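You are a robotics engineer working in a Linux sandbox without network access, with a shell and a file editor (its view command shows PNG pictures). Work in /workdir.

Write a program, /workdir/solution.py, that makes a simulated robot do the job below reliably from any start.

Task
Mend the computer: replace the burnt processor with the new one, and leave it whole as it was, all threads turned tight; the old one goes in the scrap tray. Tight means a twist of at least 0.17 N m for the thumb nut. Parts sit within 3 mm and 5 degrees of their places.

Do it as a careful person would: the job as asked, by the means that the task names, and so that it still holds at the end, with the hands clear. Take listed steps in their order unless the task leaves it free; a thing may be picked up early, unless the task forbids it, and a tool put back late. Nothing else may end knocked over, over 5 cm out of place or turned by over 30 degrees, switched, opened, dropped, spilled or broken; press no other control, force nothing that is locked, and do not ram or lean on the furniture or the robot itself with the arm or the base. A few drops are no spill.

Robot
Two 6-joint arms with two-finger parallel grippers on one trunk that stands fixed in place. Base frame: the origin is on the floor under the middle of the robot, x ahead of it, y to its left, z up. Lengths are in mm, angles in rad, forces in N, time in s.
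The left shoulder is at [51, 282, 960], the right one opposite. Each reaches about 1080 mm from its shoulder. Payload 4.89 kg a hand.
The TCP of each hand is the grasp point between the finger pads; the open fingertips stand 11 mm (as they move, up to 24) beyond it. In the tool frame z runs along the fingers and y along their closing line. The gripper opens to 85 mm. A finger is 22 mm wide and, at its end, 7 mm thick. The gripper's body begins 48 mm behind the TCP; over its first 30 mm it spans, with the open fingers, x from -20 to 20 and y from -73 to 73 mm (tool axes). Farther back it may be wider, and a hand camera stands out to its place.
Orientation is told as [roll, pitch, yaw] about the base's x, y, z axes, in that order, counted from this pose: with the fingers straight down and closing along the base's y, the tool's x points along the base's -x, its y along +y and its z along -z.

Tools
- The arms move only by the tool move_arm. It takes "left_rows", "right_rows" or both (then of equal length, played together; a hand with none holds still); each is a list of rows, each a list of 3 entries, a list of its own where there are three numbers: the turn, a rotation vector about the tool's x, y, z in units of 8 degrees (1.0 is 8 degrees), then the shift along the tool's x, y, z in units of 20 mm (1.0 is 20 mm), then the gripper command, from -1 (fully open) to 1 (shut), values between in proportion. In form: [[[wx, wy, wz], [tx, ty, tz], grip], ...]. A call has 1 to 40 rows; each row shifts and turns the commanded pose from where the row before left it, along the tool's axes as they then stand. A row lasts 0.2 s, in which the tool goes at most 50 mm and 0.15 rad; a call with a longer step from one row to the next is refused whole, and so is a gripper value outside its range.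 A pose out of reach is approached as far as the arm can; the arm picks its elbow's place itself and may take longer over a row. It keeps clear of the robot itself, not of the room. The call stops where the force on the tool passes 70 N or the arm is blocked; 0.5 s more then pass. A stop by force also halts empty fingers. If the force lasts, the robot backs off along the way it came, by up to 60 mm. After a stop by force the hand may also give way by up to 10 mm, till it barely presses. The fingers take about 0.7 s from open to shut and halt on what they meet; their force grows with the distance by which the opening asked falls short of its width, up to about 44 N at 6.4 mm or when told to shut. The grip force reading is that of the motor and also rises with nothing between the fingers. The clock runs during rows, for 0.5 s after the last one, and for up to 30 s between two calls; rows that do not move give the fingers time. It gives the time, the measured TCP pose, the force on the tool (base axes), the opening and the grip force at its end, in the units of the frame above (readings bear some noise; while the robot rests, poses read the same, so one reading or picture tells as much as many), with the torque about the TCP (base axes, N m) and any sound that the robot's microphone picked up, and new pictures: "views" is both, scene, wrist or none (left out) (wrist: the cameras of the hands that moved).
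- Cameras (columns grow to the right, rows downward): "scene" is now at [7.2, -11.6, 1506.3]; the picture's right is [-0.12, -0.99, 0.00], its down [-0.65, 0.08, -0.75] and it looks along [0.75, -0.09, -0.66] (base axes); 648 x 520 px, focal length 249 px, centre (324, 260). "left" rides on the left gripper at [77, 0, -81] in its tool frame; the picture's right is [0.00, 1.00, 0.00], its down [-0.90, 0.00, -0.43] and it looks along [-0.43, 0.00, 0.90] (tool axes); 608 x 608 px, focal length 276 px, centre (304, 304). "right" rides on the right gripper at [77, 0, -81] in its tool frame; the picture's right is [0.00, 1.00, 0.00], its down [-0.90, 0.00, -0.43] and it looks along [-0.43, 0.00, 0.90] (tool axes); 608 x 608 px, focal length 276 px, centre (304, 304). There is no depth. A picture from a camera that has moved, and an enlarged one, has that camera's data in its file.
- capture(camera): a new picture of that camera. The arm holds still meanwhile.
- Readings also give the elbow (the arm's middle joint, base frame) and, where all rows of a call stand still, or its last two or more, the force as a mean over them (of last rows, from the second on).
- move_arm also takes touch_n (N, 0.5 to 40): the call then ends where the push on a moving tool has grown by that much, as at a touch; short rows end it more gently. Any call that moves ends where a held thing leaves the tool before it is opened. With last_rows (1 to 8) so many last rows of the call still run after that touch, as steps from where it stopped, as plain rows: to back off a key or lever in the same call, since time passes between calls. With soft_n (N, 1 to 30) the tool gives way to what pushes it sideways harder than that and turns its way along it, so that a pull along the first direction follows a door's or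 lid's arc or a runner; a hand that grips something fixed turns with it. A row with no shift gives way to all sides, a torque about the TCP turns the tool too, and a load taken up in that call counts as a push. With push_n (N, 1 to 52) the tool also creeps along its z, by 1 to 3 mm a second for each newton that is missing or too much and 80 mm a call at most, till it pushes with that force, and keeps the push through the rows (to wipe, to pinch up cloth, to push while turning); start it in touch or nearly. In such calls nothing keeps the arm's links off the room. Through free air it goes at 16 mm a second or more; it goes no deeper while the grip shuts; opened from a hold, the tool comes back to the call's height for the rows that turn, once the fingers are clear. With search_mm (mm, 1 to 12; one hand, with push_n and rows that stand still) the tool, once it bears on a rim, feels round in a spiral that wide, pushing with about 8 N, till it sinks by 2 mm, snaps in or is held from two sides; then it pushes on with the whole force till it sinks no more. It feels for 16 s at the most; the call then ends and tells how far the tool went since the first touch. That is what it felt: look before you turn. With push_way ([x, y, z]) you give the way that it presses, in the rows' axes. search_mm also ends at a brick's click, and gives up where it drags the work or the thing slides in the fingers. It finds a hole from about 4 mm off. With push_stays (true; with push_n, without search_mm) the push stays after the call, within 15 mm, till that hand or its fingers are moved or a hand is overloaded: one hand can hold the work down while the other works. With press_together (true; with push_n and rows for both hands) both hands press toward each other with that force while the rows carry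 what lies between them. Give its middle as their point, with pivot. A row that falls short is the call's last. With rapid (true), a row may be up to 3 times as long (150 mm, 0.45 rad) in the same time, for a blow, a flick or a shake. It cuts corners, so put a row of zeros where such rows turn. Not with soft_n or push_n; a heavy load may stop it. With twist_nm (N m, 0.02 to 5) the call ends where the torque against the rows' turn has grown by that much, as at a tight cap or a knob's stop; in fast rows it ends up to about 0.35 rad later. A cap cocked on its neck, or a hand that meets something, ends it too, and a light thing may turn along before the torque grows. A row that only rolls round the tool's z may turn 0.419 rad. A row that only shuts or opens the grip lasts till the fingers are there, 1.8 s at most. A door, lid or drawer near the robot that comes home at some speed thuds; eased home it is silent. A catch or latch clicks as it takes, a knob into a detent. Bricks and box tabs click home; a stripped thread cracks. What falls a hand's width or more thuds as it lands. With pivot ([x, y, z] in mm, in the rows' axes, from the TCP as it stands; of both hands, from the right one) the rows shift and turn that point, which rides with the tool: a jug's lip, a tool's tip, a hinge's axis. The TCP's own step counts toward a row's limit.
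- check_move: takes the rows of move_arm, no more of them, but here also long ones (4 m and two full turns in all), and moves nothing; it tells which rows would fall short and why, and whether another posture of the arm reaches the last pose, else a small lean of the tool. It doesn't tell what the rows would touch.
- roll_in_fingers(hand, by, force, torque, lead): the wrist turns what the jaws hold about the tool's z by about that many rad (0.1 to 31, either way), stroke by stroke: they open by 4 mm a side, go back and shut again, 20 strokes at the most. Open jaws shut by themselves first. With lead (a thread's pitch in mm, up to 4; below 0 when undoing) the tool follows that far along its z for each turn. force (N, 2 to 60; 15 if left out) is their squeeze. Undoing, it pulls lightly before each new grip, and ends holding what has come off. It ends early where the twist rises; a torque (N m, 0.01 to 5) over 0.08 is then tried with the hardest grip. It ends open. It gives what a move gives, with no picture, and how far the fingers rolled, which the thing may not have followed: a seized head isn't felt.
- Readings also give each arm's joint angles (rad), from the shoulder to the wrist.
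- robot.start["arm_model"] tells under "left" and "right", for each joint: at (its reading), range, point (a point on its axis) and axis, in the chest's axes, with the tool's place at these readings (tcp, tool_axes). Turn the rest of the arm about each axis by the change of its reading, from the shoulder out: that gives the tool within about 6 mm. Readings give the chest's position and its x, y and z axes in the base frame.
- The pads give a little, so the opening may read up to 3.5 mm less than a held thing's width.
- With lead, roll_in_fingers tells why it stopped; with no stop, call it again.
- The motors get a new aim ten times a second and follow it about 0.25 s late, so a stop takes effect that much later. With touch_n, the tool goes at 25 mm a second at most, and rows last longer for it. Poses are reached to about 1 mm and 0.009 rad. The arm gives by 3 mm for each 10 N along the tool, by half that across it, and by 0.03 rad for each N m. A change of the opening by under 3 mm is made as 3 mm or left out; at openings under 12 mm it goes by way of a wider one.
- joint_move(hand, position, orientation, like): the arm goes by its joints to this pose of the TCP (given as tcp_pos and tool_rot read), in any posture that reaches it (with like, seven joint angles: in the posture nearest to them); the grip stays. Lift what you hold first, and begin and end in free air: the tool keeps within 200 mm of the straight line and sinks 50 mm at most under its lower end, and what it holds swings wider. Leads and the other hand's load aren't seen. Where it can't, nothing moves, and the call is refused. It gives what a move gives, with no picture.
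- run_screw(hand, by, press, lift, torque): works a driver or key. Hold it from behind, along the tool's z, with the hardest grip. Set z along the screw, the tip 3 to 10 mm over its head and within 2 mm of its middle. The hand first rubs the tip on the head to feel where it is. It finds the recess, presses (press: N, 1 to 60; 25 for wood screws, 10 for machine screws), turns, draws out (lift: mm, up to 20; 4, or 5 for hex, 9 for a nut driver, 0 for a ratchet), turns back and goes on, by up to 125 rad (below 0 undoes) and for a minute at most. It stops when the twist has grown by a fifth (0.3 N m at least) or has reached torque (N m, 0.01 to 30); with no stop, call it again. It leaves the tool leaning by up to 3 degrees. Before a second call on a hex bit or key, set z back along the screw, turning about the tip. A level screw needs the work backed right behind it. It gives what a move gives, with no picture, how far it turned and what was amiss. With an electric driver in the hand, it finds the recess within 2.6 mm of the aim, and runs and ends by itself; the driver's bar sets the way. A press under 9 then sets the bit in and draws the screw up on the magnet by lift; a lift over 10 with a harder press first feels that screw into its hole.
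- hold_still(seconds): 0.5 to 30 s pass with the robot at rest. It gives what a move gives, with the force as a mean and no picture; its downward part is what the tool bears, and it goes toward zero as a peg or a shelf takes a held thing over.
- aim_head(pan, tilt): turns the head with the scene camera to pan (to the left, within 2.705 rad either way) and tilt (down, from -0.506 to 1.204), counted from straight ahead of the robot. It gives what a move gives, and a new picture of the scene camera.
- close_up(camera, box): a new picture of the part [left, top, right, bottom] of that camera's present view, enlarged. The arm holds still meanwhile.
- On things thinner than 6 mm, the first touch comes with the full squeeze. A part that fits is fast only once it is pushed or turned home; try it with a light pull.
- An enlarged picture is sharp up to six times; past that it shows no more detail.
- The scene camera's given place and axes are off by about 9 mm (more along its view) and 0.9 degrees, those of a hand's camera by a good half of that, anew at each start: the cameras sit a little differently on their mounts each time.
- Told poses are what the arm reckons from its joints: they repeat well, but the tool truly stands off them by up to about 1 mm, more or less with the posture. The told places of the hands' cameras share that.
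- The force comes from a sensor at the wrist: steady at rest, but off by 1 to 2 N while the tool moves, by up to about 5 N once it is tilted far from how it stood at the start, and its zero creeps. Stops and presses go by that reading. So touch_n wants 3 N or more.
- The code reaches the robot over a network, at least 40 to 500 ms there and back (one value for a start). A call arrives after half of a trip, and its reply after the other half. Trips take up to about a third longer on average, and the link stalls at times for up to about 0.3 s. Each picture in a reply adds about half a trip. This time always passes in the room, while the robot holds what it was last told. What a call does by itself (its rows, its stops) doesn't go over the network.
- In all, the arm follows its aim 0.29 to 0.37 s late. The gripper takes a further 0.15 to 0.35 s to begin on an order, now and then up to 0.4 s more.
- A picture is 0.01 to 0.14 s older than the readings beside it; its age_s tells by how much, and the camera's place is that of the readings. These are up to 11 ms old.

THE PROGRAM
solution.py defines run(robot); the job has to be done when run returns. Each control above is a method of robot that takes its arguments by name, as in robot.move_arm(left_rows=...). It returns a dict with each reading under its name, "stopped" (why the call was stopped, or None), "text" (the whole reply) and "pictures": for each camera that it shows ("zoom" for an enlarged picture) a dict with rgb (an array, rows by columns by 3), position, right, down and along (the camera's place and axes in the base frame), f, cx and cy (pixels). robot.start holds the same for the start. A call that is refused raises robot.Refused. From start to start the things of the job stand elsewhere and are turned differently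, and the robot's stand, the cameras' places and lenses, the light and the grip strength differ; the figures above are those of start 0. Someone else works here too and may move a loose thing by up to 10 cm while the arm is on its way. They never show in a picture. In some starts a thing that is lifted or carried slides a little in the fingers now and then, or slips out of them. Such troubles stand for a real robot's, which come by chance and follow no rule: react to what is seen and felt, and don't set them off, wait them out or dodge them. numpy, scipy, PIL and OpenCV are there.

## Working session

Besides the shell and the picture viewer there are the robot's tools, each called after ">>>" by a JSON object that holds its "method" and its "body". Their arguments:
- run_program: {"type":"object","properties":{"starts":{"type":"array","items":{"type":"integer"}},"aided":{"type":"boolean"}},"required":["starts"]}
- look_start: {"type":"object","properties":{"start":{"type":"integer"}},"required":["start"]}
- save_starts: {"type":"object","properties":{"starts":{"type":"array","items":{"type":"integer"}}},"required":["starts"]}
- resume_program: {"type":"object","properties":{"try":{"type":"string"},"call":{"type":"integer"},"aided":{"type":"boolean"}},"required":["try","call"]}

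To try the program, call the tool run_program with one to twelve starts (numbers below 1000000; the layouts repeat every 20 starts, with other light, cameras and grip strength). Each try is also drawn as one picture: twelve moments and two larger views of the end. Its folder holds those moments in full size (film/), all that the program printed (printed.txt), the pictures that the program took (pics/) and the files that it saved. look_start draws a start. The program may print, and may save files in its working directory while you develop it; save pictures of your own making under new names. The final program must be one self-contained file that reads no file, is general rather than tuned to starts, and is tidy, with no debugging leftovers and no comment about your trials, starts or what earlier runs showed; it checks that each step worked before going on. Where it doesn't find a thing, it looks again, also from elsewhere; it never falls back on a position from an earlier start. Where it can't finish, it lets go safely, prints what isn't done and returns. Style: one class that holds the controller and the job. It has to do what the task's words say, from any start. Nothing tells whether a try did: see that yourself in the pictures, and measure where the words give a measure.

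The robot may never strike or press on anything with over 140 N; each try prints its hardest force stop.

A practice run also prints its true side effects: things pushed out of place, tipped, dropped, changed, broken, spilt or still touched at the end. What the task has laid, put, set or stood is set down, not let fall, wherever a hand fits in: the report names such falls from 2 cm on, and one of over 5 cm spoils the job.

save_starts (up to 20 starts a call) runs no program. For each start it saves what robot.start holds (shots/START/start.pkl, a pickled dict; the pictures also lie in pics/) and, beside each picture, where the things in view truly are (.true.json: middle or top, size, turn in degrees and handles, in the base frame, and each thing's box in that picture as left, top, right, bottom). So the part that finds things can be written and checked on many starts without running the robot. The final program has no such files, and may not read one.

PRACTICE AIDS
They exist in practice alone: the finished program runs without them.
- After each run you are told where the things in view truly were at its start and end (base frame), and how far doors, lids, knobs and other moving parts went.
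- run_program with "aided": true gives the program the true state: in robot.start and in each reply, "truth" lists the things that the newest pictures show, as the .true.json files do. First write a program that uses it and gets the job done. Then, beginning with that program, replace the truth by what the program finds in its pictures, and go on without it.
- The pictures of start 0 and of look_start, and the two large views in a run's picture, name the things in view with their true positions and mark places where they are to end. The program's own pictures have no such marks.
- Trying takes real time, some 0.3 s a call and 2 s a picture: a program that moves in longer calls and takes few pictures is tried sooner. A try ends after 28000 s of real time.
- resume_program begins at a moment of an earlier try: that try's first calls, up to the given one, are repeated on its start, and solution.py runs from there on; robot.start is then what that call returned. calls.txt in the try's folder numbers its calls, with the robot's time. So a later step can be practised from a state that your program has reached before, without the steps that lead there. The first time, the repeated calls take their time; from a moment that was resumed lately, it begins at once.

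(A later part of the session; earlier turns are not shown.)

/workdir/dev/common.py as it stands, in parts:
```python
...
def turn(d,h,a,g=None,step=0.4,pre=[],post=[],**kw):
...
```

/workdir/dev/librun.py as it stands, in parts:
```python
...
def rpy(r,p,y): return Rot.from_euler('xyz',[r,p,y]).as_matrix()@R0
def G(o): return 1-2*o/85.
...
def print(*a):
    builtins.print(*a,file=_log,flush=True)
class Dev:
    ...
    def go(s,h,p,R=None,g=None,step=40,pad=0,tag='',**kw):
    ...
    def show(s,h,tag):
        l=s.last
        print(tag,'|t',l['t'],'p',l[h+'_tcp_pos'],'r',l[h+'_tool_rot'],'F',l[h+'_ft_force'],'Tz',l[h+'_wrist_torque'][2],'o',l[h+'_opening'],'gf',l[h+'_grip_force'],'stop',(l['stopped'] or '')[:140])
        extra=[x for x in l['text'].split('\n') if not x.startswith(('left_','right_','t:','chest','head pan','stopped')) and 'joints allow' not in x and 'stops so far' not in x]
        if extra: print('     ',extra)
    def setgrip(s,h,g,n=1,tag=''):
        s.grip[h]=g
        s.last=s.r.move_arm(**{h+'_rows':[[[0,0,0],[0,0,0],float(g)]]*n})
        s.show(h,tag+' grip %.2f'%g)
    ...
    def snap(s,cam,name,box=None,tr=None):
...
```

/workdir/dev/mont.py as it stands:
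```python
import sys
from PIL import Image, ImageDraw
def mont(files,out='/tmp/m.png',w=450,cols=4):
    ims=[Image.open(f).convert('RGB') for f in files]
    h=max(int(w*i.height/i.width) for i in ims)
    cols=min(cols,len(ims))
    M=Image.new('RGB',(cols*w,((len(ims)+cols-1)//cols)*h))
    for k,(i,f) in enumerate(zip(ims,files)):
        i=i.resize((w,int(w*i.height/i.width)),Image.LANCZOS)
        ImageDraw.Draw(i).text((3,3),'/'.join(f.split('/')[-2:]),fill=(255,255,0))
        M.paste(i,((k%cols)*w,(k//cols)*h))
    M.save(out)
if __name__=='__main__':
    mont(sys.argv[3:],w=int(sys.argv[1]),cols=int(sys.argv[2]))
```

```bash
cd /workdir; rm /tmp/m.png; r=runs/009_start0; cut -c1-150 $r/log.txt | grep -v "^ go\|^ grip -\|^ grip 0" | head -90;  python3 dev/mont.py 400 5 $(ls $r/{old_grip,old_held,old_down,sock_a,new_hover,new_grip,new_over,new_in2,cooler_hover,fan_hover,fan_rel,bar_hover,nut_hover,nut_in,old_above}.png -U)
```

```text
gap depth go [ 754.4 -119.8  780. ] |t 304.0 p [754.4, -119.8, 785.5] r [-0.002, 0.002, 1.576] F [-0.1, -0.4, 0.8] Tz -0.02 o 48.4 gf 0.0 stop stopped
 grip 1.00 |t 307.1 p [754.3, -119.7, 793.0] r [-0.004, 0.002, 1.576] F [0.0, 0.4, -0.4] Tz -0.03 o 40.0 gf 43.7 stop 
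   T ['burnt processor', [755.0, -120.0, 776.0], [40.0, 40.0, 6.0], -90.0, 0, [773.0, 779.0]]
pull go [ 754.4 -119.8  805. ] |t 309.4 p [754.3, -119.7, 805.1] r [-0.004, 0.002, 1.576] F [0.0, -0.5, -0.5] Tz -0.04 o 40.0 gf 43.4 stop 
   T ['burnt processor', [755.0, -120.0, 853.0], [40.0, 40.0, 6.0], -90.0, 0, [850.0, 857.0]]
tray go [ 915. -310.  765.] |t 320.4 p [915.5, -309.9, 776.3] r [-0.004, -0.199, 0.005] F [-0.1, -0.6, 0.8] Tz 0.01 o 40.0 gf 42.9 stop stopped in row
   T ['burnt processor', [920.0, -310.0, 756.0], [40.0, 40.0, 6.0], -180.0, 0, [753.0, 759.0]]
   T ['burnt processor', [920.0, -310.0, 756.0], [40.0, 40.0, 6.0], -180.0, 0, [753.0, 759.0]]
      ['left hand out of reach, approached as far as the arm can: row 12 (row 12: joint 3 at its end (1 is at the shoulder); short by 9.0 mm and 0.0 r
   T ['new processor', [905.0, 50.0, 760.0], [40.0, 40.0, 6.0], -90.0, 0, [757.0, 763.0]]
   T ['copper cooler', [706.0, -310.0, 768.0], [100.0, 56.0, 38.0], -90.0, 0, [749.0, 787.0]]
   T ['cooler fan', [721.0, 40.0, 755.0], [50.0, 50.0, 12.0], -90.0, 0, [749.0, 761.0]]
   T ['clamp bar', [841.0, -311.0, 752.0], [104.0, 16.0, 6.0], -90.0, 0, [749.0, 755.0]]
   T ['burnt processor', [920.0, -310.0, 756.0], [40.0, 40.0, 6.0], -180.0, 0, [753.0, 759.0]]
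      ['left hand out of reach, approached as far as the arm can: row 10 (row 10: joint 3 at its end (1 is at the shoulder); short by 4.0 mm and 0.07 
 grip 1.00 |t 346.7 p [905.3, 48.8, 777.3] r [0.0, -0.004, -1.572] F [-0.3, -0.3, 0.5] Tz 0.0 o 40.0 gf 43.9 stop 
   T ['new processor', [906.0, 50.0, 761.0], [40.0, 40.0, 6.0], -90.0, 2, [757.0, 764.0]]
   T ['new processor', [756.0, -120.0, 786.0], [40.0, 40.0, 6.0], -90.0, 2, [782.0, 789.0]]
insert go [ 755.5 -120.8  785. ] |t 357.0 p [754.7, -121.1, 793.7] r [-0.002, -0.004, -1.572] F [-1.6, -0.4, 0.1] Tz 0.05 o 40.0 gf 43.5 stop stopped 
   T ['new processor', [756.0, -120.0, 777.0], [40.0, 40.0, 6.0], -90.0, 2, [773.0, 781.0]]
push |t 360.3 p [755.3, -121.3, 792.7] r [-0.005, -0.005, -1.571] F [-7.1, 2.8, 14.2] Tz 0.07 o 40.0 gf 43.8 stop 
   T ['new processor', [756.0, -120.0, 776.0], [40.0, 40.0, 6.0], -90.0, 1, [773.0, 780.0]]
      ['left hand out of reach, approached as far as the arm can: row 2 (row 2: joint 3 at its end (1 is at the shoulder); short by 6.0 mm and 0.0 rad
   T ['new processor', [756.0, -120.0, 776.0], [40.0, 40.0, 6.0], -90.0, 0, [773.0, 779.0]]
   T ['copper cooler', [706.0, -310.0, 768.0], [100.0, 56.0, 38.0], -90.0, 0, [749.0, 787.0]]
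   T ['cooler fan', [721.0, 40.0, 755.0], [50.0, 50.0, 12.0], -90.0, 0, [749.0, 761.0]]
   T ['clamp bar', [841.0, -311.0, 752.0], [104.0, 16.0, 6.0], -90.0, 0, [749.0, 755.0]]
   T ['burnt processor', [920.0, -311.0, 756.0], [40.0, 40.0, 6.0], -180.0, 0, [753.0, 759.0]]
      ['left hand out of reach, approached as far as the arm can: row 10 (row 10: joint 3 at its end (1 is at the shoulder); short by 4.0 mm and 0.07 
 grip 1.00 |t 383.2 p [704.6, -310.4, 779.2] r [0.002, 0.005, 1.58] F [0.7, 0.3, -0.2] Tz 0.02 o 56.0 gf 43.8 stop 
   T ['copper cooler', [756.0, -121.0, 858.0], [100.0, 56.0, 38.0], -90.0, 0, [839.0, 877.0]]
   T ['cooler fan', [721.0, 40.0, 755.0], [50.0, 50.0, 12.0], -90.0, 0, [749.0, 761.0]]
insert go [ 754.9 -120.9  805.9] |t 397.5 p [755.0, -120.8, 809.4] r [0.002, 0.003, 1.58] F [0.0, -0.4, -2.0] Tz -0.03 o 56.0 gf 43.2 stop stopped in 
in |t 398.6 p [755.0, -120.8, 809.4] r [0.002, 0.003, 1.58] F [-0.1, -0.5, -2.9] Tz -0.02 o 56.0 gf 43.4 stop 
   T ['copper cooler', [756.0, -121.0, 798.0], [100.0, 56.0, 38.0], -90.0, 0, [779.0, 818.0]]
   T ['cooler fan', [721.0, 40.0, 755.0], [50.0, 50.0, 12.0], -90.0, 0, [749.0, 761.0]]
 grip 1.00 |t 412.0 p [719.9, 39.8, 774.9] r [0.0, 0.002, -1.572] F [-0.3, 0.3, 0.6] Tz 0.01 o 50.1 gf 43.8 stop 
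   T ['cooler fan', [755.0, -120.0, 818.0], [50.0, 50.0, 12.0], -90.0, 0, [812.0, 824.0]]
insert go [ 754.9 -118.8  827.6] |t 419.3 p [754.6, -118.8, 830.9] r [0.002, 0.002, -1.572] F [-1.6, 0.2, 6.1] Tz 0.01 o 50.1 gf 43.8 stop 
in |t 420.4 p [754.7, -118.9, 830.9] r [0.002, 0.002, -1.572] F [-1.5, 0.0, 6.1] Tz 0.02 o 50.1 gf 43.8 stop 
   T ['cooler fan', [755.0, -119.0, 811.0], [50.0, 50.0, 12.0], -90.0, 0, [805.0, 817.0]]
   T ['cooler fan', [756.0, -119.0, 811.0], [50.0, 50.0, 12.0], -90.0, 0, [805.0, 817.0]]
 grip 1.00 |t 435.0 p [840.0, -311.4, 773.9] r [0.002, 0.006, 1.58] F [0.1, -0.5, 0.2] Tz -0.02 o 16.0 gf 43.8 stop 
   T ['clamp bar', [755.0, -119.0, 842.0], [104.0, 16.0, 6.0], -90.0, 0, [839.0, 845.0]]
insert go [ 754.6 -119.5  838.9] |t 443.9 p [754.6, -119.9, 842.7] r [-0.002, 0.005, 1.579] F [-0.1, -1.5, 0.6] Tz -0.02 o 16.0 gf 44.0 stop stopped i
in |t 445.0 p [754.6, -120.0, 842.7] r [-0.002, 0.005, 1.579] F [-0.1, -0.7, 0.3] Tz -0.01 o 16.0 gf 43.8 stop 
   T ['clamp bar', [755.0, -119.0, 821.0], [104.0, 16.0, 6.0], -90.0, 0, [818.0, 824.0]]
 grip 1.00 |t 454.5 p [790.1, -259.9, 777.8] r [-0.002, 0.002, 1.382] F [-0.4, 0.0, -0.2] Tz -0.01 o 23.5 gf 43.4 stop 
   T ['thumb nut', [790.0, -300.0, 756.0], [25.0, 24.0, 15.0], -96.0, 0, [749.0, 764.0]]
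   T ['thumb nut', [755.0, -161.0, 845.0], [25.0, 24.0, 15.0], -90.0, 1, [838.0, 853.0]]
insert go [ 754.5 -161.3  854.8] |t 461.3 p [754.4, -162.5, 857.8] r [0.0, 0.005, 1.576] F [-0.6, -0.5, 0.4] Tz -0.03 o 23.5 gf 43.8 stop stopped in r
in |t 462.4 p [754.4, -162.4, 857.8] r [0.0, 0.005, 1.576] F [-0.8, -3.0, 0.2] Tz -0.02 o 23.5 gf 43.2 stop 
   T ['thumb nut', [790.0, -300.0, 756.0], [25.0, 24.0, 15.0], -96.0, 0, [749.0, 764.0]]
   T ['thumb nut', [755.0, -162.0, 837.0], [25.0, 24.0, 15.0], -90.0, 0, [830.0, 845.0]]
wall 265.7015345096588
```

View /tmp/m.png

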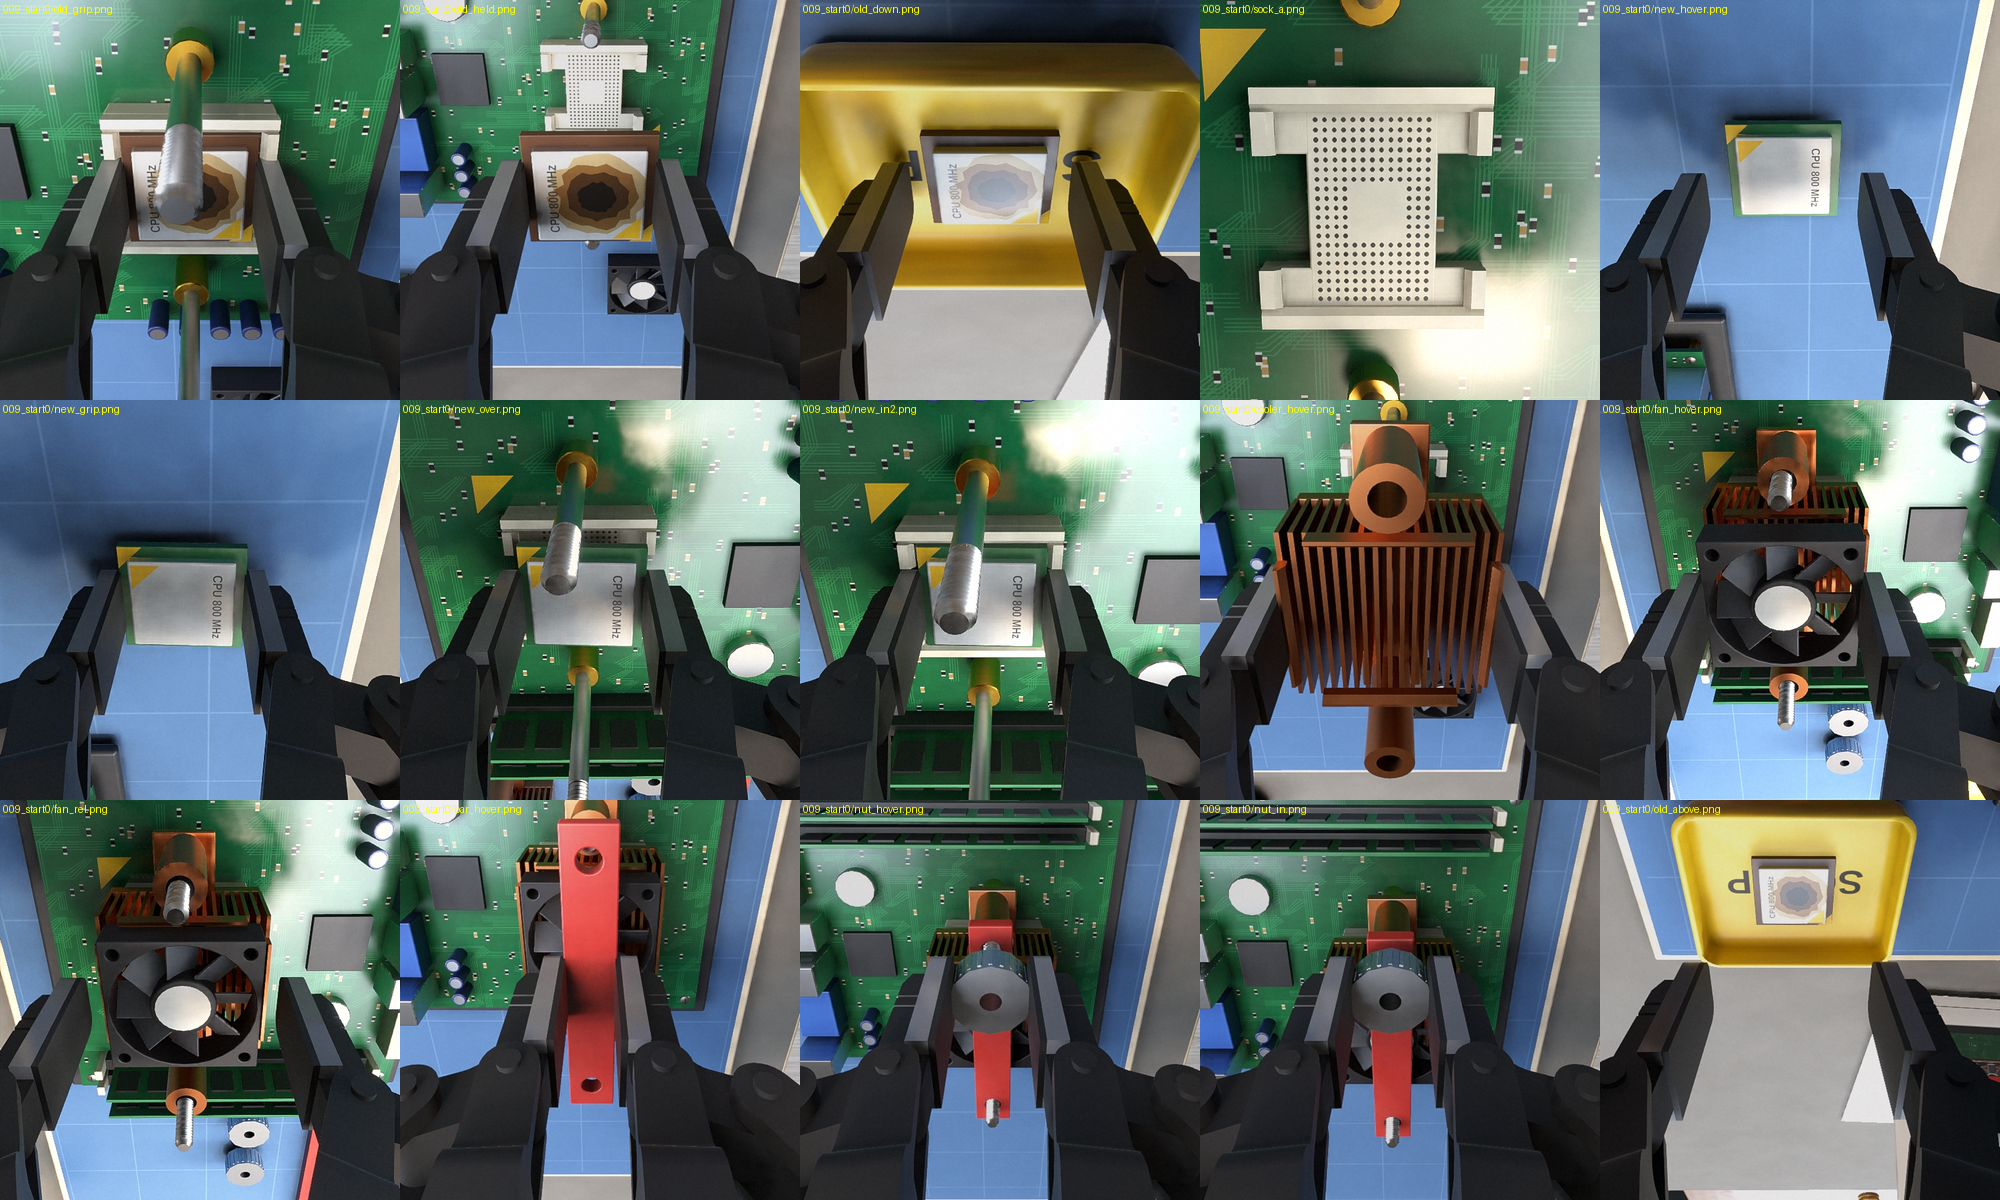

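```bash
cd /workdir; tail -1 runs/009_start0/calls.txt; cat > dev/e8.py <<'EOF'
BOX=[154,220,454,520]
def run(robot):
    robot.start.update(robot.hold_still(seconds=0.5)); d=Dev(robot); h='right'
    d.grip[h]=1
    p=np.array([754.5,-161.9,857.0]); R=rpy(0,0,np.pi/2)
    d.go(h,p,R)
    j=d.last[h+'_joint angles'][6]
    turn(d,h,-2.8-j)
    for k in range(10):
        turn(d,h,5.6,twist_nm=0.1)
        print(d.last['stopped'],d.last['right_wrist_torque'])
        d.snap(h,'on_%d'%k,BOX,tr=['nut'])
        if d.last['stopped']: break
        d.setgrip(h,G(34))
        p=p-[0,0,0.9]
        d.go(h,p)
        turn(d,h,-5.6)
        d.setgrip(h,1)
    d.last=robot.hold_still(seconds=0.5); d.show(h,'hold')
    d.setgrip(h,G(34)); j=d.last[h+'_joint angles'][6]
    turn(d,h,-2.0-j); d.last=robot.hold_still(seconds=0.5); d.show(h,'zero'); d.setgrip(h,1)
    for k in range(30):
        turn(d,h,0.06,step=0.03)
        if k%5==4: d.snap(h,'tight_%d'%k,BOX,tr=['nut'])
    print('wall',time.time()-d.w0)
EOF
cat dev/librun.py dev/common.py dev/e8.py > solution.py
```

```text
297 462.4 s close_up
```

>>> {"method": "resume_program", "body": {"try": "runs/009_start0", "call": 297, "aided": true}}

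```text
start 0: the program ran to its end; ended at 582 s after 82 calls; force stops 0; side effects: retro nut1 is still touched; picture: runs/010_start0/film.png
truly, at the start (base frame, mm): new processor middle [905.0, 50.0, 760.0], turned -90.0 degrees; copper cooler middle [755.0, -120.0, 798.0], turned -90.0 degrees; cooler fan middle [755.0, -120.0, 811.0], turned -90.0 degrees; clamp bar middle [755.0, -120.0, 821.0], turned -90.0 degrees; thumb nut middle [755.0, -78.0, 831.0], turned -90.0 degrees; thumb nut middle [755.0, -162.0, 831.0], turned -90.0 degrees; retro scrap top [915.0, -310.0, 753.0], turned -90.0 degrees
truly, at the end (base frame, mm): new processor middle [756.0, -120.0, 776.0], turned -90.0 degrees; copper cooler middle [756.0, -119.0, 798.0], turned -90.0 degrees; cooler fan middle [756.0, -119.0, 811.0], turned -90.0 degrees; clamp bar middle [756.0, -119.0, 821.0], turned -90.0 degrees; thumb nut middle [790.0, -300.0, 756.0], turned -96.0 degrees; thumb nut middle [755.0, -162.0, 831.0], turned -141.0 degrees; burnt processor middle [920.0, -310.0, 756.0], turned 180.0 degrees; retro scrap top [915.0, -310.0, 753.0], turned -90.0 degrees; computer mainboard middle [780.0, -130.0, 791.0], turned -90.0 degrees; computer work board middle [815.0, -120.0, 748.0], turned -90.0 degrees; scrap tray middle [915.0, -310.0, 760.0], turned -90.0 degrees; computer leaflet middle [1122.0, -48.0, 873.0], turned -95.0 degrees
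```

```bash
cd /workdir; r=runs/010_start0; cut -c1-220 $r/log.txt | grep -v "^ go\|^ grip 0\|790.0, -300\|turn -5.6" | sed 's/r \[[^]]*\] //' | head -90
```

```text
turn -1.40 j6=-2.78 |t 466.0 p [754.4, -162.0, 857.0] F [-0.5, -3.0, 0.7] Tz -0.49 o 24.4 gf 43.7 stop 
turn 5.60 j6=2.80 |t 470.4 p [754.2, -162.1, 856.0] F [-0.6, -3.2, -1.7] Tz -0.01 o 24.1 gf 43.9 stop 
None [-0.15, 0.02, -0.01]
   T ['thumb nut', [755.0, -162.0, 836.0], [25.0, 24.0, 15.0], -44.0, 0, [829.0, 844.0]]
 grip 1.00 |t 477.8 p [754.3, -161.8, 856.1] F [-1.1, -3.0, 0.4] Tz -0.02 o 24.1 gf 43.7 stop 
turn 5.60 j6=2.81 |t 481.3 p [754.3, -161.7, 855.3] F [-0.7, -4.0, -0.5] Tz 0.0 o 23.5 gf 44.1 stop 
None [0.03, -0.01, 0.0]
   T ['thumb nut', [755.0, -162.0, 835.0], [25.0, 24.0, 15.0], -6.0, 0, [828.0, 843.0]]
 grip 1.00 |t 488.8 p [754.2, -161.8, 855.5] F [-0.7, -2.8, 0.1] Tz -0.02 o 24.1 gf 43.7 stop 
turn 5.60 j6=2.81 |t 493.1 p [754.2, -161.8, 854.5] F [-0.2, -3.5, -0.2] Tz 0.0 o 24.1 gf 44.5 stop 
None [0.05, 0.09, 0.0]
   T ['thumb nut', [755.0, -162.0, 834.0], [25.0, 24.0, 15.0], 30.0, 0, [827.0, 842.0]]
 grip 1.00 |t 500.4 p [754.1, -161.6, 854.7] F [-0.9, -3.3, -0.4] Tz -0.01 o 24.1 gf 43.5 stop 
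turn 5.60 j6=2.81 |t 503.9 p [754.3, -161.5, 853.7] F [-0.8, -3.3, -0.1] Tz 0.0 o 24.1 gf 43.5 stop 
None [0.05, 0.12, 0.0]
   T ['thumb nut', [755.0, -162.0, 833.0], [25.0, 24.0, 15.0], 66.0, 0, [826.0, 841.0]]
 grip 1.00 |t 511.4 p [754.3, -161.6, 853.7] F [-1.0, -2.7, -0.1] Tz -0.02 o 24.1 gf 44.2 stop 
turn 5.60 j6=2.81 |t 515.4 p [754.5, -161.4, 852.9] F [0.0, -4.1, -0.4] Tz 0.0 o 24.1 gf 43.8 stop 
None [0.1, 0.08, 0.0]
   T ['thumb nut', [755.0, -162.0, 833.0], [25.0, 24.0, 15.0], 102.0, 0, [825.0, 840.0]]
 grip 1.00 |t 522.9 p [754.6, -161.6, 852.5] F [-0.9, -1.8, -0.2] Tz -0.02 o 24.1 gf 43.7 stop 
turn 5.60 j6=2.81 |t 526.5 p [754.4, -161.5, 851.7] F [0.2, -4.2, -0.3] Tz 0.01 o 24.1 gf 44.2 stop 
None [0.09, 0.14, 0.01]
   T ['thumb nut', [755.0, -162.0, 832.0], [25.0, 24.0, 15.0], 138.0, 0, [824.0, 839.0]]
 grip 1.00 |t 534.6 p [754.4, -161.4, 851.5] F [-0.8, -1.7, 0.3] Tz -0.01 o 24.1 gf 43.6 stop 
turn 5.60 j6=1.33 |t 538.0 p [754.4, -161.5, 851.1] F [-1.6, -1.0, 0.2] Tz -0.16 o 23.5 gf 43.5 stop stopped in row 12 (right hand): the torque grew by the amount asked; the commanded pose is n
stopped in row 12 (right hand): the torque grew by the amount asked; the commanded pose is now the measured one [0.03, 0.02, -0.16]
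   T ['thumb nut', [755.0, -162.0, 831.0], [25.0, 24.0, 15.0], -102.0, 0, [824.0, 839.0]]
hold |t 539.5 p [754.4, -161.5, 851.1] F [-0.6, 0.0, -0.7] Tz -0.06 o 23.5 gf 43.9 stop 
turn -3.33 j6=-2.01 |t 543.4 p [754.5, -161.6, 851.1] F [0.4, 0.0, -0.5] Tz -0.03 o 33.9 gf 0.1 stop 
zero |t 544.4 p [754.5, -161.7, 851.1] F [0.1, -0.1, -0.3] Tz -0.02 o 33.9 gf 0.0 stop 
 grip 1.00 |t 545.8 p [754.5, -161.7, 851.1] F [-1.6, -0.4, 0.2] Tz -0.06 o 24.9 gf 44.1 stop 
turn 0.06 j6=-1.95 |t 546.9 p [754.5, -161.7, 851.1] F [-0.8, 0.0, -0.5] Tz 0.0 o 24.4 gf 44.2 stop 
turn 0.06 j6=-1.89 |t 548.0 p [754.5, -161.8, 851.1] F [-0.1, -0.3, -0.4] Tz -0.02 o 24.1 gf 44.1 stop 
turn 0.06 j6=-1.83 |t 549.1 p [754.5, -161.8, 851.1] F [-1.0, -0.4, 0.3] Tz 0.08 o 24.1 gf 43.7 stop 
turn 0.06 j6=-1.77 |t 550.2 p [754.4, -161.8, 851.1] F [0.2, -0.8, -0.4] Tz 0.11 o 24.1 gf 43.8 stop 
turn 0.06 j6=-1.71 |t 551.3 p [754.4, -161.8, 851.1] F [0.2, -0.6, -0.6] Tz 0.11 o 23.5 gf 43.9 stop 
   T ['thumb nut', [755.0, -162.0, 831.0], [25.0, 24.0, 15.0], -109.0, 0, [823.0, 839.0]]
turn 0.06 j6=-1.65 |t 552.9 p [754.4, -161.8, 851.1] F [-1.4, -0.3, 0.1] Tz 0.16 o 23.5 gf 44.0 stop 
turn 0.06 j6=-1.59 |t 554.0 p [754.4, -161.7, 851.1] F [1.2, -0.3, -0.4] Tz 0.15 o 23.5 gf 43.4 stop 
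turn 0.06 j6=-1.53 |t 555.1 p [754.4, -161.7, 851.1] F [-0.3, -0.1, -0.4] Tz 0.19 o 23.5 gf 43.8 stop 
turn 0.06 j6=-1.47 |t 556.2 p [754.3, -161.7, 851.1] F [0.3, 0.2, -0.8] Tz 0.25 o 24.1 gf 44.0 stop 
turn 0.06 j6=-1.41 |t 557.3 p [754.3, -161.7, 851.1] F [0.2, 0.4, -1.0] Tz 0.29 o 24.1 gf 43.0 stop 
   T ['thumb nut', [755.0, -162.0, 831.0], [25.0, 24.0, 15.0], -124.0, 0, [823.0, 838.0]]
turn 0.06 j6=-1.35 |t 558.9 p [754.3, -161.7, 851.1] F [1.2, -0.8, -0.7] Tz 0.31 o 24.1 gf 43.6 stop 
turn 0.06 j6=-1.30 |t 560.0 p [754.3, -161.7, 851.1] F [0.8, 0.1, -0.8] Tz 0.33 o 24.1 gf 44.0 stop 
turn 0.06 j6=-1.24 |t 561.1 p [754.4, -161.6, 851.1] F [0.1, -0.7, -0.7] Tz 0.42 o 24.1 gf 44.1 stop 
turn 0.06 j6=-1.18 |t 562.2 p [754.4, -161.6, 851.1] F [0.9, 0.0, -0.4] Tz 0.4 o 24.1 gf 43.8 stop 
turn 0.06 j6=-1.12 |t 563.3 p [754.4, -161.5, 851.0] F [0.8, -0.4, -0.8] Tz 0.39 o 24.4 gf 43.9 stop 
   T ['thumb nut', [755.0, -162.0, 831.0], [25.0, 24.0, 15.0], -138.0, 0, [823.0, 838.0]]
turn 0.06 j6=-1.06 |t 564.9 p [754.4, -161.4, 851.0] F [-1.4, 0.1, 0.9] Tz 0.39 o 24.4 gf 43.4 stop 
turn 0.06 j6=-0.99 |t 566.0 p [754.4, -161.4, 851.0] F [-0.6, -0.6, -0.4] Tz 0.33 o 24.9 gf 44.1 stop 
turn 0.06 j6=-0.93 |t 567.1 p [754.5, -161.4, 851.0] F [0.7, -1.2, -1.0] Tz 0.25 o 24.9 gf 43.8 stop 
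turn 0.06 j6=-0.87 |t 568.2 p [754.5, -161.3, 850.9] F [-0.4, -0.1, 0.2] Tz 0.22 o 24.9 gf 43.5 stop 
turn 0.06 j6=-0.81 |t 569.4 p [754.5, -161.3, 850.9] F [-0.6, -0.4, -0.2] Tz 0.18 o 24.9 gf 43.5 stop 
   T ['thumb nut', [755.0, -162.0, 831.0], [25.0, 24.0, 15.0], -139.0, 0, [823.0, 838.0]]
turn 0.06 j6=-0.75 |t 570.9 p [754.6, -161.3, 850.9] F [-0.6, -0.3, -0.5] Tz 0.1 o 24.9 gf 44.0 stop 
turn 0.06 j6=-0.69 |t 572.0 p [754.6, -161.3, 850.9] F [0.8, -0.3, -0.6] Tz 0.03 o 24.4 gf 44.1 stop 
turn 0.06 j6=-0.62 |t 573.1 p [754.6, -161.3, 850.9] F [-0.7, -0.1, -0.2] Tz -0.07 o 24.4 gf 43.8 stop 
turn 0.06 j6=-0.56 |t 574.3 p [754.7, -161.3, 850.9] F [0.1, -0.4, -0.4] Tz 0.07 o 24.1 gf 43.5 stop 
turn 0.06 j6=-0.52 |t 575.4 p [754.7, -161.3, 850.9] F [0.0, -0.6, -0.7] Tz 0.31 o 24.1 gf 44.3 stop 
   T ['thumb nut', [755.0, -162.0, 831.0], [25.0, 24.0, 15.0], -139.0, 0, [823.0, 838.0]]
turn 0.06 j6=-0.46 |t 576.9 p [754.8, -161.2, 850.9] F [-0.2, -0.6, -0.1] Tz 0.42 o 24.1 gf 43.8 stop 
turn 0.06 j6=-0.40 |t 578.0 p [754.9, -161.2, 850.9] F [-0.3, -0.3, -0.7] Tz 0.38 o 24.4 gf 43.4 stop 
turn 0.06 j6=-0.33 |t 579.2 p [754.9, -161.2, 850.8] F [0.2, -0.4, -0.2] Tz 0.31 o 24.9 gf 44.0 stop 
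turn 0.06 j6=-0.27 |t 580.3 p [754.7, -161.4, 850.8] F [0.1, -0.3, -0.4] Tz 0.27 o 24.9 gf 43.6 stop 
turn 0.06 j6=-0.21 |t 581.4 p [754.9, -161.3, 850.7] F [-0.6, -0.4, -0.3] Tz 0.23 o 24.9 gf 43.4 stop 
   T ['thumb nut', [755.0, -162.0, 831.0], [25.0, 24.0, 15.0], -141.0, 0, [823.0, 838.0]]
wall 296.9592547416687
```

```bash
cd /workdir; ls; ls dev runs; cat dev/lib.py dev/common.py dev/off.py
```

```text
dev
pics
runs
shots
solution.py
start0
dev:
a1.py
a2.py
a3.py
common.py
e1.py
e2.py
e3.py
e4.py
e5.py
e6.py
e7.py
e8.py
lib.py
librun.py
mont.py
off.py

runs:
002_start0
003_start0
004_start0
005_start0
006_start0
007_start0
007_start10
007_start15
007_start28
008_start0
009_start0
010_start0
import numpy as np, cv2, json, pickle, time
from scipy.spatial.transform import Rotation as Rot
from PIL import Image
R0=np.diag([-1.,1,-1])
def rpy(r,p,y): return Rot.from_euler('xyz',[r,p,y]).as_matrix()@R0
def G(o): return 1-2*o/85.
class Dev:
    def __init__(s,robot):
        s.r=robot; s.last=robot.start; s.n=0; s.w0=time.time()
        s.grip={h:float(np.clip(G(s.last[h+'_opening']),-1,1)) for h in('left','right')}
        s.cmd={h:s.pose(h) for h in('left','right')}
    def pose(s,h):
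        return np.array(s.last[h+'_tcp_pos'],float), rpy(*s.last[h+'_tool_rot'])
    def sync(s,h): s.cmd[h]=s.pose(h)
    def rows(s,h,p,R,g=None,step=40,astep=0.14):
        p0,Rc=s.cmd[h]
        if g is None: g=s.grip[h]
        p=np.array(p,float)
        rv=Rot.from_matrix(Rc.T@R).as_rotvec()
        n=int(max(1,np.ceil(np.linalg.norm(p-p0)/step),np.ceil(np.linalg.norm(rv)/astep)))
        out=[]
        for i in range(n):
            d=Rc.T@((p-p0)/n)
            out.append([list(map(float,rv/n/np.radians(8))),list(map(float,d/20)),float(g)])
            Rc=Rc@Rot.from_rotvec(rv/n).as_matrix()
        return out
    def go(s,h,p,R=None,g=None,step=40,pad=0,tag='',**kw):
        if R is None: R=s.cmd[h][1]
        if g is not None: s.grip[h]=g
        p=np.array(p,float); p0=s.cmd[h][0]
        rows=s.rows(h,p,R,g,step)
        rows+= [[[0,0,0],[0,0,0],float(s.grip[h])]]*pad
        s.last=s.r.move_arm(**{h+'_rows':rows},**kw)
        s.cmd[h]=(p,R)
        if s.last['stopped']:
            u=(p-p0)/max(1e-9,np.linalg.norm(p-p0)); s.cmd[h]=(p0+u*((s.pose(h)[0]-p0)@u),R)
        s.show(h,tag+' go %s'%np.round(p,1))
        return s.last
    def show(s,h,tag):
        l=s.last
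        print(tag,'|t',l['t'],'p',l[h+'_tcp_pos'],'r',l[h+'_tool_rot'],'F',l[h+'_ft_force'],'Tz',l[h+'_wrist_torque'][2],'o',l[h+'_opening'],'gf',l[h+'_grip_force'],'stop',(l['stopped'] or '')[:140])
        extra=[x for x in l['text'].split('\n') if not x.startswith(('left_','right_','t:','chest','head pan','stopped')) and 'joints allow' not in x]
        if extra: print('     ',extra)
    def setgrip(s,h,g,n=1,tag=''):
        s.grip[h]=g
        s.last=s.r.move_arm(**{h+'_rows':[[[0,0,0],[0,0,0],float(g)]]*n})
        s.show(h,tag+' grip %.2f'%g)
    def save(s,pic,name,truth=None):
        Image.fromarray(pic['rgb']).save(name+'.png')
        d={k:(v.tolist() if hasattr(v,'tolist') else v) for k,v in pic.items() if k!='rgb'}
        d['state']={k:v for k,v in s.last.items() if k.startswith(('left_','right_'))}
        if truth is not None: d['truth']=truth
        json.dump(d,open(name+'.json','w'))
    def snap(s,cam,name,box=None,tr=None):
        r=s.r.capture(camera=cam) if box is None else s.r.close_up(camera=cam,box=[int(b) for b in box])
        pic=r['pictures'][cam if box is None else 'zoom']
        s.save(pic,name,r.get('truth'))
        s.reply=r
        if tr:
            for t in r.get('truth',[]):
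                if any(n in t['name'] for n in tr): print('   T',[v for k,v in t.items() if k!='box'])
        return pic
def proj(pic,P):
    d=np.array(P,float)-np.array(pic['position'])
    z=d@np.array(pic['along'])
    return np.stack([pic['cx']+pic['f']*(d@np.array(pic['right']))/z, pic['cy']+pic['f']*(d@np.array(pic['down']))/z],-1)
def boxat(pic,P,half):
    u,v=proj(pic,P); return [u-half,v-half,u+half,v+half]
Z=[0,0,0]
def turn(d,h,a,g=None,step=0.4,pre=[],post=[],**kw):
    g=d.grip[h] if g is None else g
    n=int(np.ceil(abs(a)/step))
    rows=pre+[[[0,0,a/n/np.radians(8)],Z,g]]*n+post
    d.last=d.r.move_arm(**{h+'_rows':rows},**kw)
    p,R=d.cmd[h]; d.cmd[h]=(p,R@Rot.from_rotvec([0,0,a]).as_matrix())
    if d.last['stopped']:
        Q=d.pose(h)[1]; rv=Rot.from_matrix(R.T@Q).as_rotvec(); ang=np.arctan2((R.T@Q)[1,0],(R.T@Q)[0,0])
        d.cmd[h]=(p,R@Rot.from_rotvec([0,0,ang]).as_matrix())
    d.grip[h]=rows[-1][2]
    d.show(h,'turn %.2f j6=%.2f'%(a,d.last[h+'_joint angles'][6]))
Z=[0,0,0]
ALL=['bar','fan','cooler','processor']
def tip(o): return np.interp(o,[0,24,40,56,70,85],[24,23.8,22.7,19.7,16,10.5])
def views(d,h,name,P,half=70):
    P=np.array(P,float); s=1 if h=='right' else -1
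    R=rpy(0,0,s*np.pi/2)
    d.go(h,[P[0],P[1]+s*55,900],R,g=-1)
    p=d.snap(h,name+'_a',boxat(camof(d,h),P,half),tr=ALL)
    d.go(h,[P[0]+40,P[1],900],rpy(0,0,0))
    p=d.snap(h,name+'_b',boxat(camof(d,h),P,half))
    d.go(h,[P[0],P[1],900],R)
def camof(d,h):
    p,R=d.pose(h)
    return dict(position=p+R@[77,0,-81],right=R@[0,1,0],down=R@[-.903,0,-.43],along=R@[-.43,0,.903],f=275.8,cx=304,cy=304)
import json,glob,numpy as np,cv2
exec(open('/workdir/dev/lib.py').read())
def load(f):
    f=f.replace('.png','').replace('.json','')
    j=json.load(open(f+'.json')); j['rgb']=np.array(Image.open(f+'.png').convert('RGB'))
    for k in('position','right','down','along'): j[k]=np.array(j[k],float)
    return j
def rect(pic,z,x0,x1,y0,y1,res):
    X,Y=np.meshgrid(np.arange(x0,x1,res),np.arange(y0,y1,res),indexing='ij')
    uv=proj(pic,np.stack([X,Y,np.full_like(X,z)],-1)).astype(np.float32)-0.5
    return cv2.remap(pic['rgb'],uv[...,0],uv[...,1],cv2.INTER_CUBIC)
from scipy.optimize import least_squares
from scipy.ndimage import map_coordinates, gaussian_filter1d
def camRp(p): return np.array([p['right'],p['down'],p['along']]).T, np.array(p['position'],float)
def ortho(R):
    u,_,v=np.linalg.svd(R); return u@v
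def pj(pic,R,c,P):
    d=(P-c)@R
    return np.stack([pic['cx']+pic['f']*d[...,0]/d[...,2],pic['cy']+pic['f']*d[...,1]/d[...,2]],-1)
def samp(img,uv):
    s=uv.shape[:-1]; m=(uv.reshape(s[0],-1,2)-0.5).astype(np.float32)
    return cv2.remap(img,m[...,0],m[...,1],cv2.INTER_LINEAR,borderMode=cv2.BORDER_CONSTANT).reshape(s+img.shape[2:])
def gridpts():
    P=[];N=[]
    for x in range(-100,101,50):
        for y in np.arange(-262.5,263,12.5):
            if y%50: P.append([x,y,0]);N.append([1,0,0])
    for y in range(-250,251,50):
        for x in np.arange(-137.5,138,12.5):
            if x%50: P.append([x,y,0]);N.append([0,1,0])
    return np.array(P,float),np.array(N,float)
def ridge(pic,R,c,M,reach):
    P,N=gridpts(); P=P+M; T=np.cross(N,[0,0,1])
    s=np.arange(-reach-3,reach+3.01,0.25); t=np.arange(-5,5.1,1)
    Q=P[:,None,None]+N[:,None,None]*s[None,:,None,None]+T[:,None,None]*t[None,None,:,None]
    v=samp(pic['rgb'].astype(np.float32),pj(pic,R,c,Q))
    blue=((v[...,2]-v[...,0])/(v[...,2]+1)>0.22)&(v[...,2]>v[...,1]*1.12)&(v[...,2]>60)
    ok=(blue.mean((1,2))>0.97)&(((P-c)@R)[:,2]>20)
    g=np.log(v.mean(2)[...,:2].sum(-1)+5)
    r=-gaussian_filter1d(g,3,axis=1,order=2,mode='nearest')[:,12:-12]; s=s[12:-12]
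    k=r[:,1:-1].argmax(1)+1; i=np.arange(len(k))
    a,b,cc=r[i,k-1],r[i,k],r[i,k+1]
    off=s[k]+0.25*np.clip(0.5*(a-cc)/(a-2*b+cc-1e-12),-1,1)
    ok&=b>0.5*np.median(b[ok])
    return P[ok],N[ok],pj(pic,R,c,(P+N*off[:,None])[ok])
def back(pic,R,c,uv,z):
    d=np.c_[(uv-[pic['cx'],pic['cy']])/pic['f'],np.ones(len(uv))]@R.T
    return c+d*((z-c[2])/d[:,2])[:,None]
def pnp(pic,M,R=None,c=None):
    if R is None: R,c=camRp(pic); R=ortho(R)
    for reach in(16,8,3,2):
        P,N,uv=ridge(pic,R,c,M,reach)
        def res(x): return ((back(pic,R@Rot.from_rotvec(x[:3]).as_matrix(),c+x[3:],uv,M[2])-P)*N).sum(1)*200/np.linalg.norm(P-c,axis=1)
        x=np.zeros(6)
        for fs in (reach/3,reach/10): x=least_squares(res,x,loss='cauchy',f_scale=fs,x_scale=[.005]*3+[1]*3).x
        e=res(x); R=R@Rot.from_rotvec(x[:3]).as_matrix(); c=c+x[3:]
    return R,c,len(P),1.48*np.median(abs(e))
E=lambda v:Rot.from_rotvec(v).as_matrix()
L=lambda R:Rot.from_matrix(R).as_rotvec()
_a=np.arcsin(0.43); MR=np.array([[0,1,0],[-np.cos(_a),0,-np.sin(_a)],[-np.sin(_a),0,np.cos(_a)]]).T; mp=np.array([77,0,-81.])
CAL0={'right':np.array([1.8e-3,-1.7e-3,-2.1e-3,1.08,-.17,1.3,-4.7e-3,.9e-3,-.8e-3,-6.49,2.43,8.12]),'left':np.array([0,-.7e-3,2.5e-3,.93,.78,.43,-2.1e-3,8.3e-3,4.7e-3,.13,5.6,2.11])}
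def true0(f):
    p=load(f); h=min(['left','right'],key=lambda h:np.linalg.norm(np.array(p['state'][h+'_tcp_pos'])-p['position']))
    x=CAL0[h]; tp=np.array(p['state'][h+'_tcp_pos']);TR=rpy(*p['state'][h+'_tool_rot'])
    R=E(x[:3])@TR@E(x[6:9])@MR; p['position']=tp+x[3:6]+E(x[:3])@TR@(mp+x[9:12])
    p['right'],p['down'],p['along']=R.T
    return p
def ruled(pic,C,z,hx,hy,res,tick=5):
    im=np.ascontiguousarray(rect(pic,z,C[0]-hx,C[0]+hx,C[1]-hy,C[1]+hy,res))
    for a in range(-int(hx//tick)*tick,int(hx)+1,tick):
        r=int(round((a+hx)/res)); cv2.line(im,(0,r),(12,r),(255,0,255)); cv2.putText(im,str(a),(14,r+4),0,0.4,(255,0,255))
    for a in range(-int(hy//tick)*tick,int(hy)+1,tick):
        r=int(round((a+hy)/res)); cv2.line(im,(r,0),(r,12),(255,0,255)); cv2.putText(im,str(a),(r-10,24),0,0.4,(255,0,255))
    return im
def tri(f1,uv1,f2,uv2):
    A=np.zeros((3,3));b=np.zeros(3)
    for f,uv in((f1,uv1),(f2,uv2)):
        p=true0(f); d=p['along']+p['right']*(uv[0]-p['cx'])/p['f']+p['down']*(uv[1]-p['cy'])/p['f']; d/=np.linalg.norm(d)
        M=np.eye(3)-np.outer(d,d);A+=M;b+=M@p['position']
    return np.linalg.solve(A,b)
```

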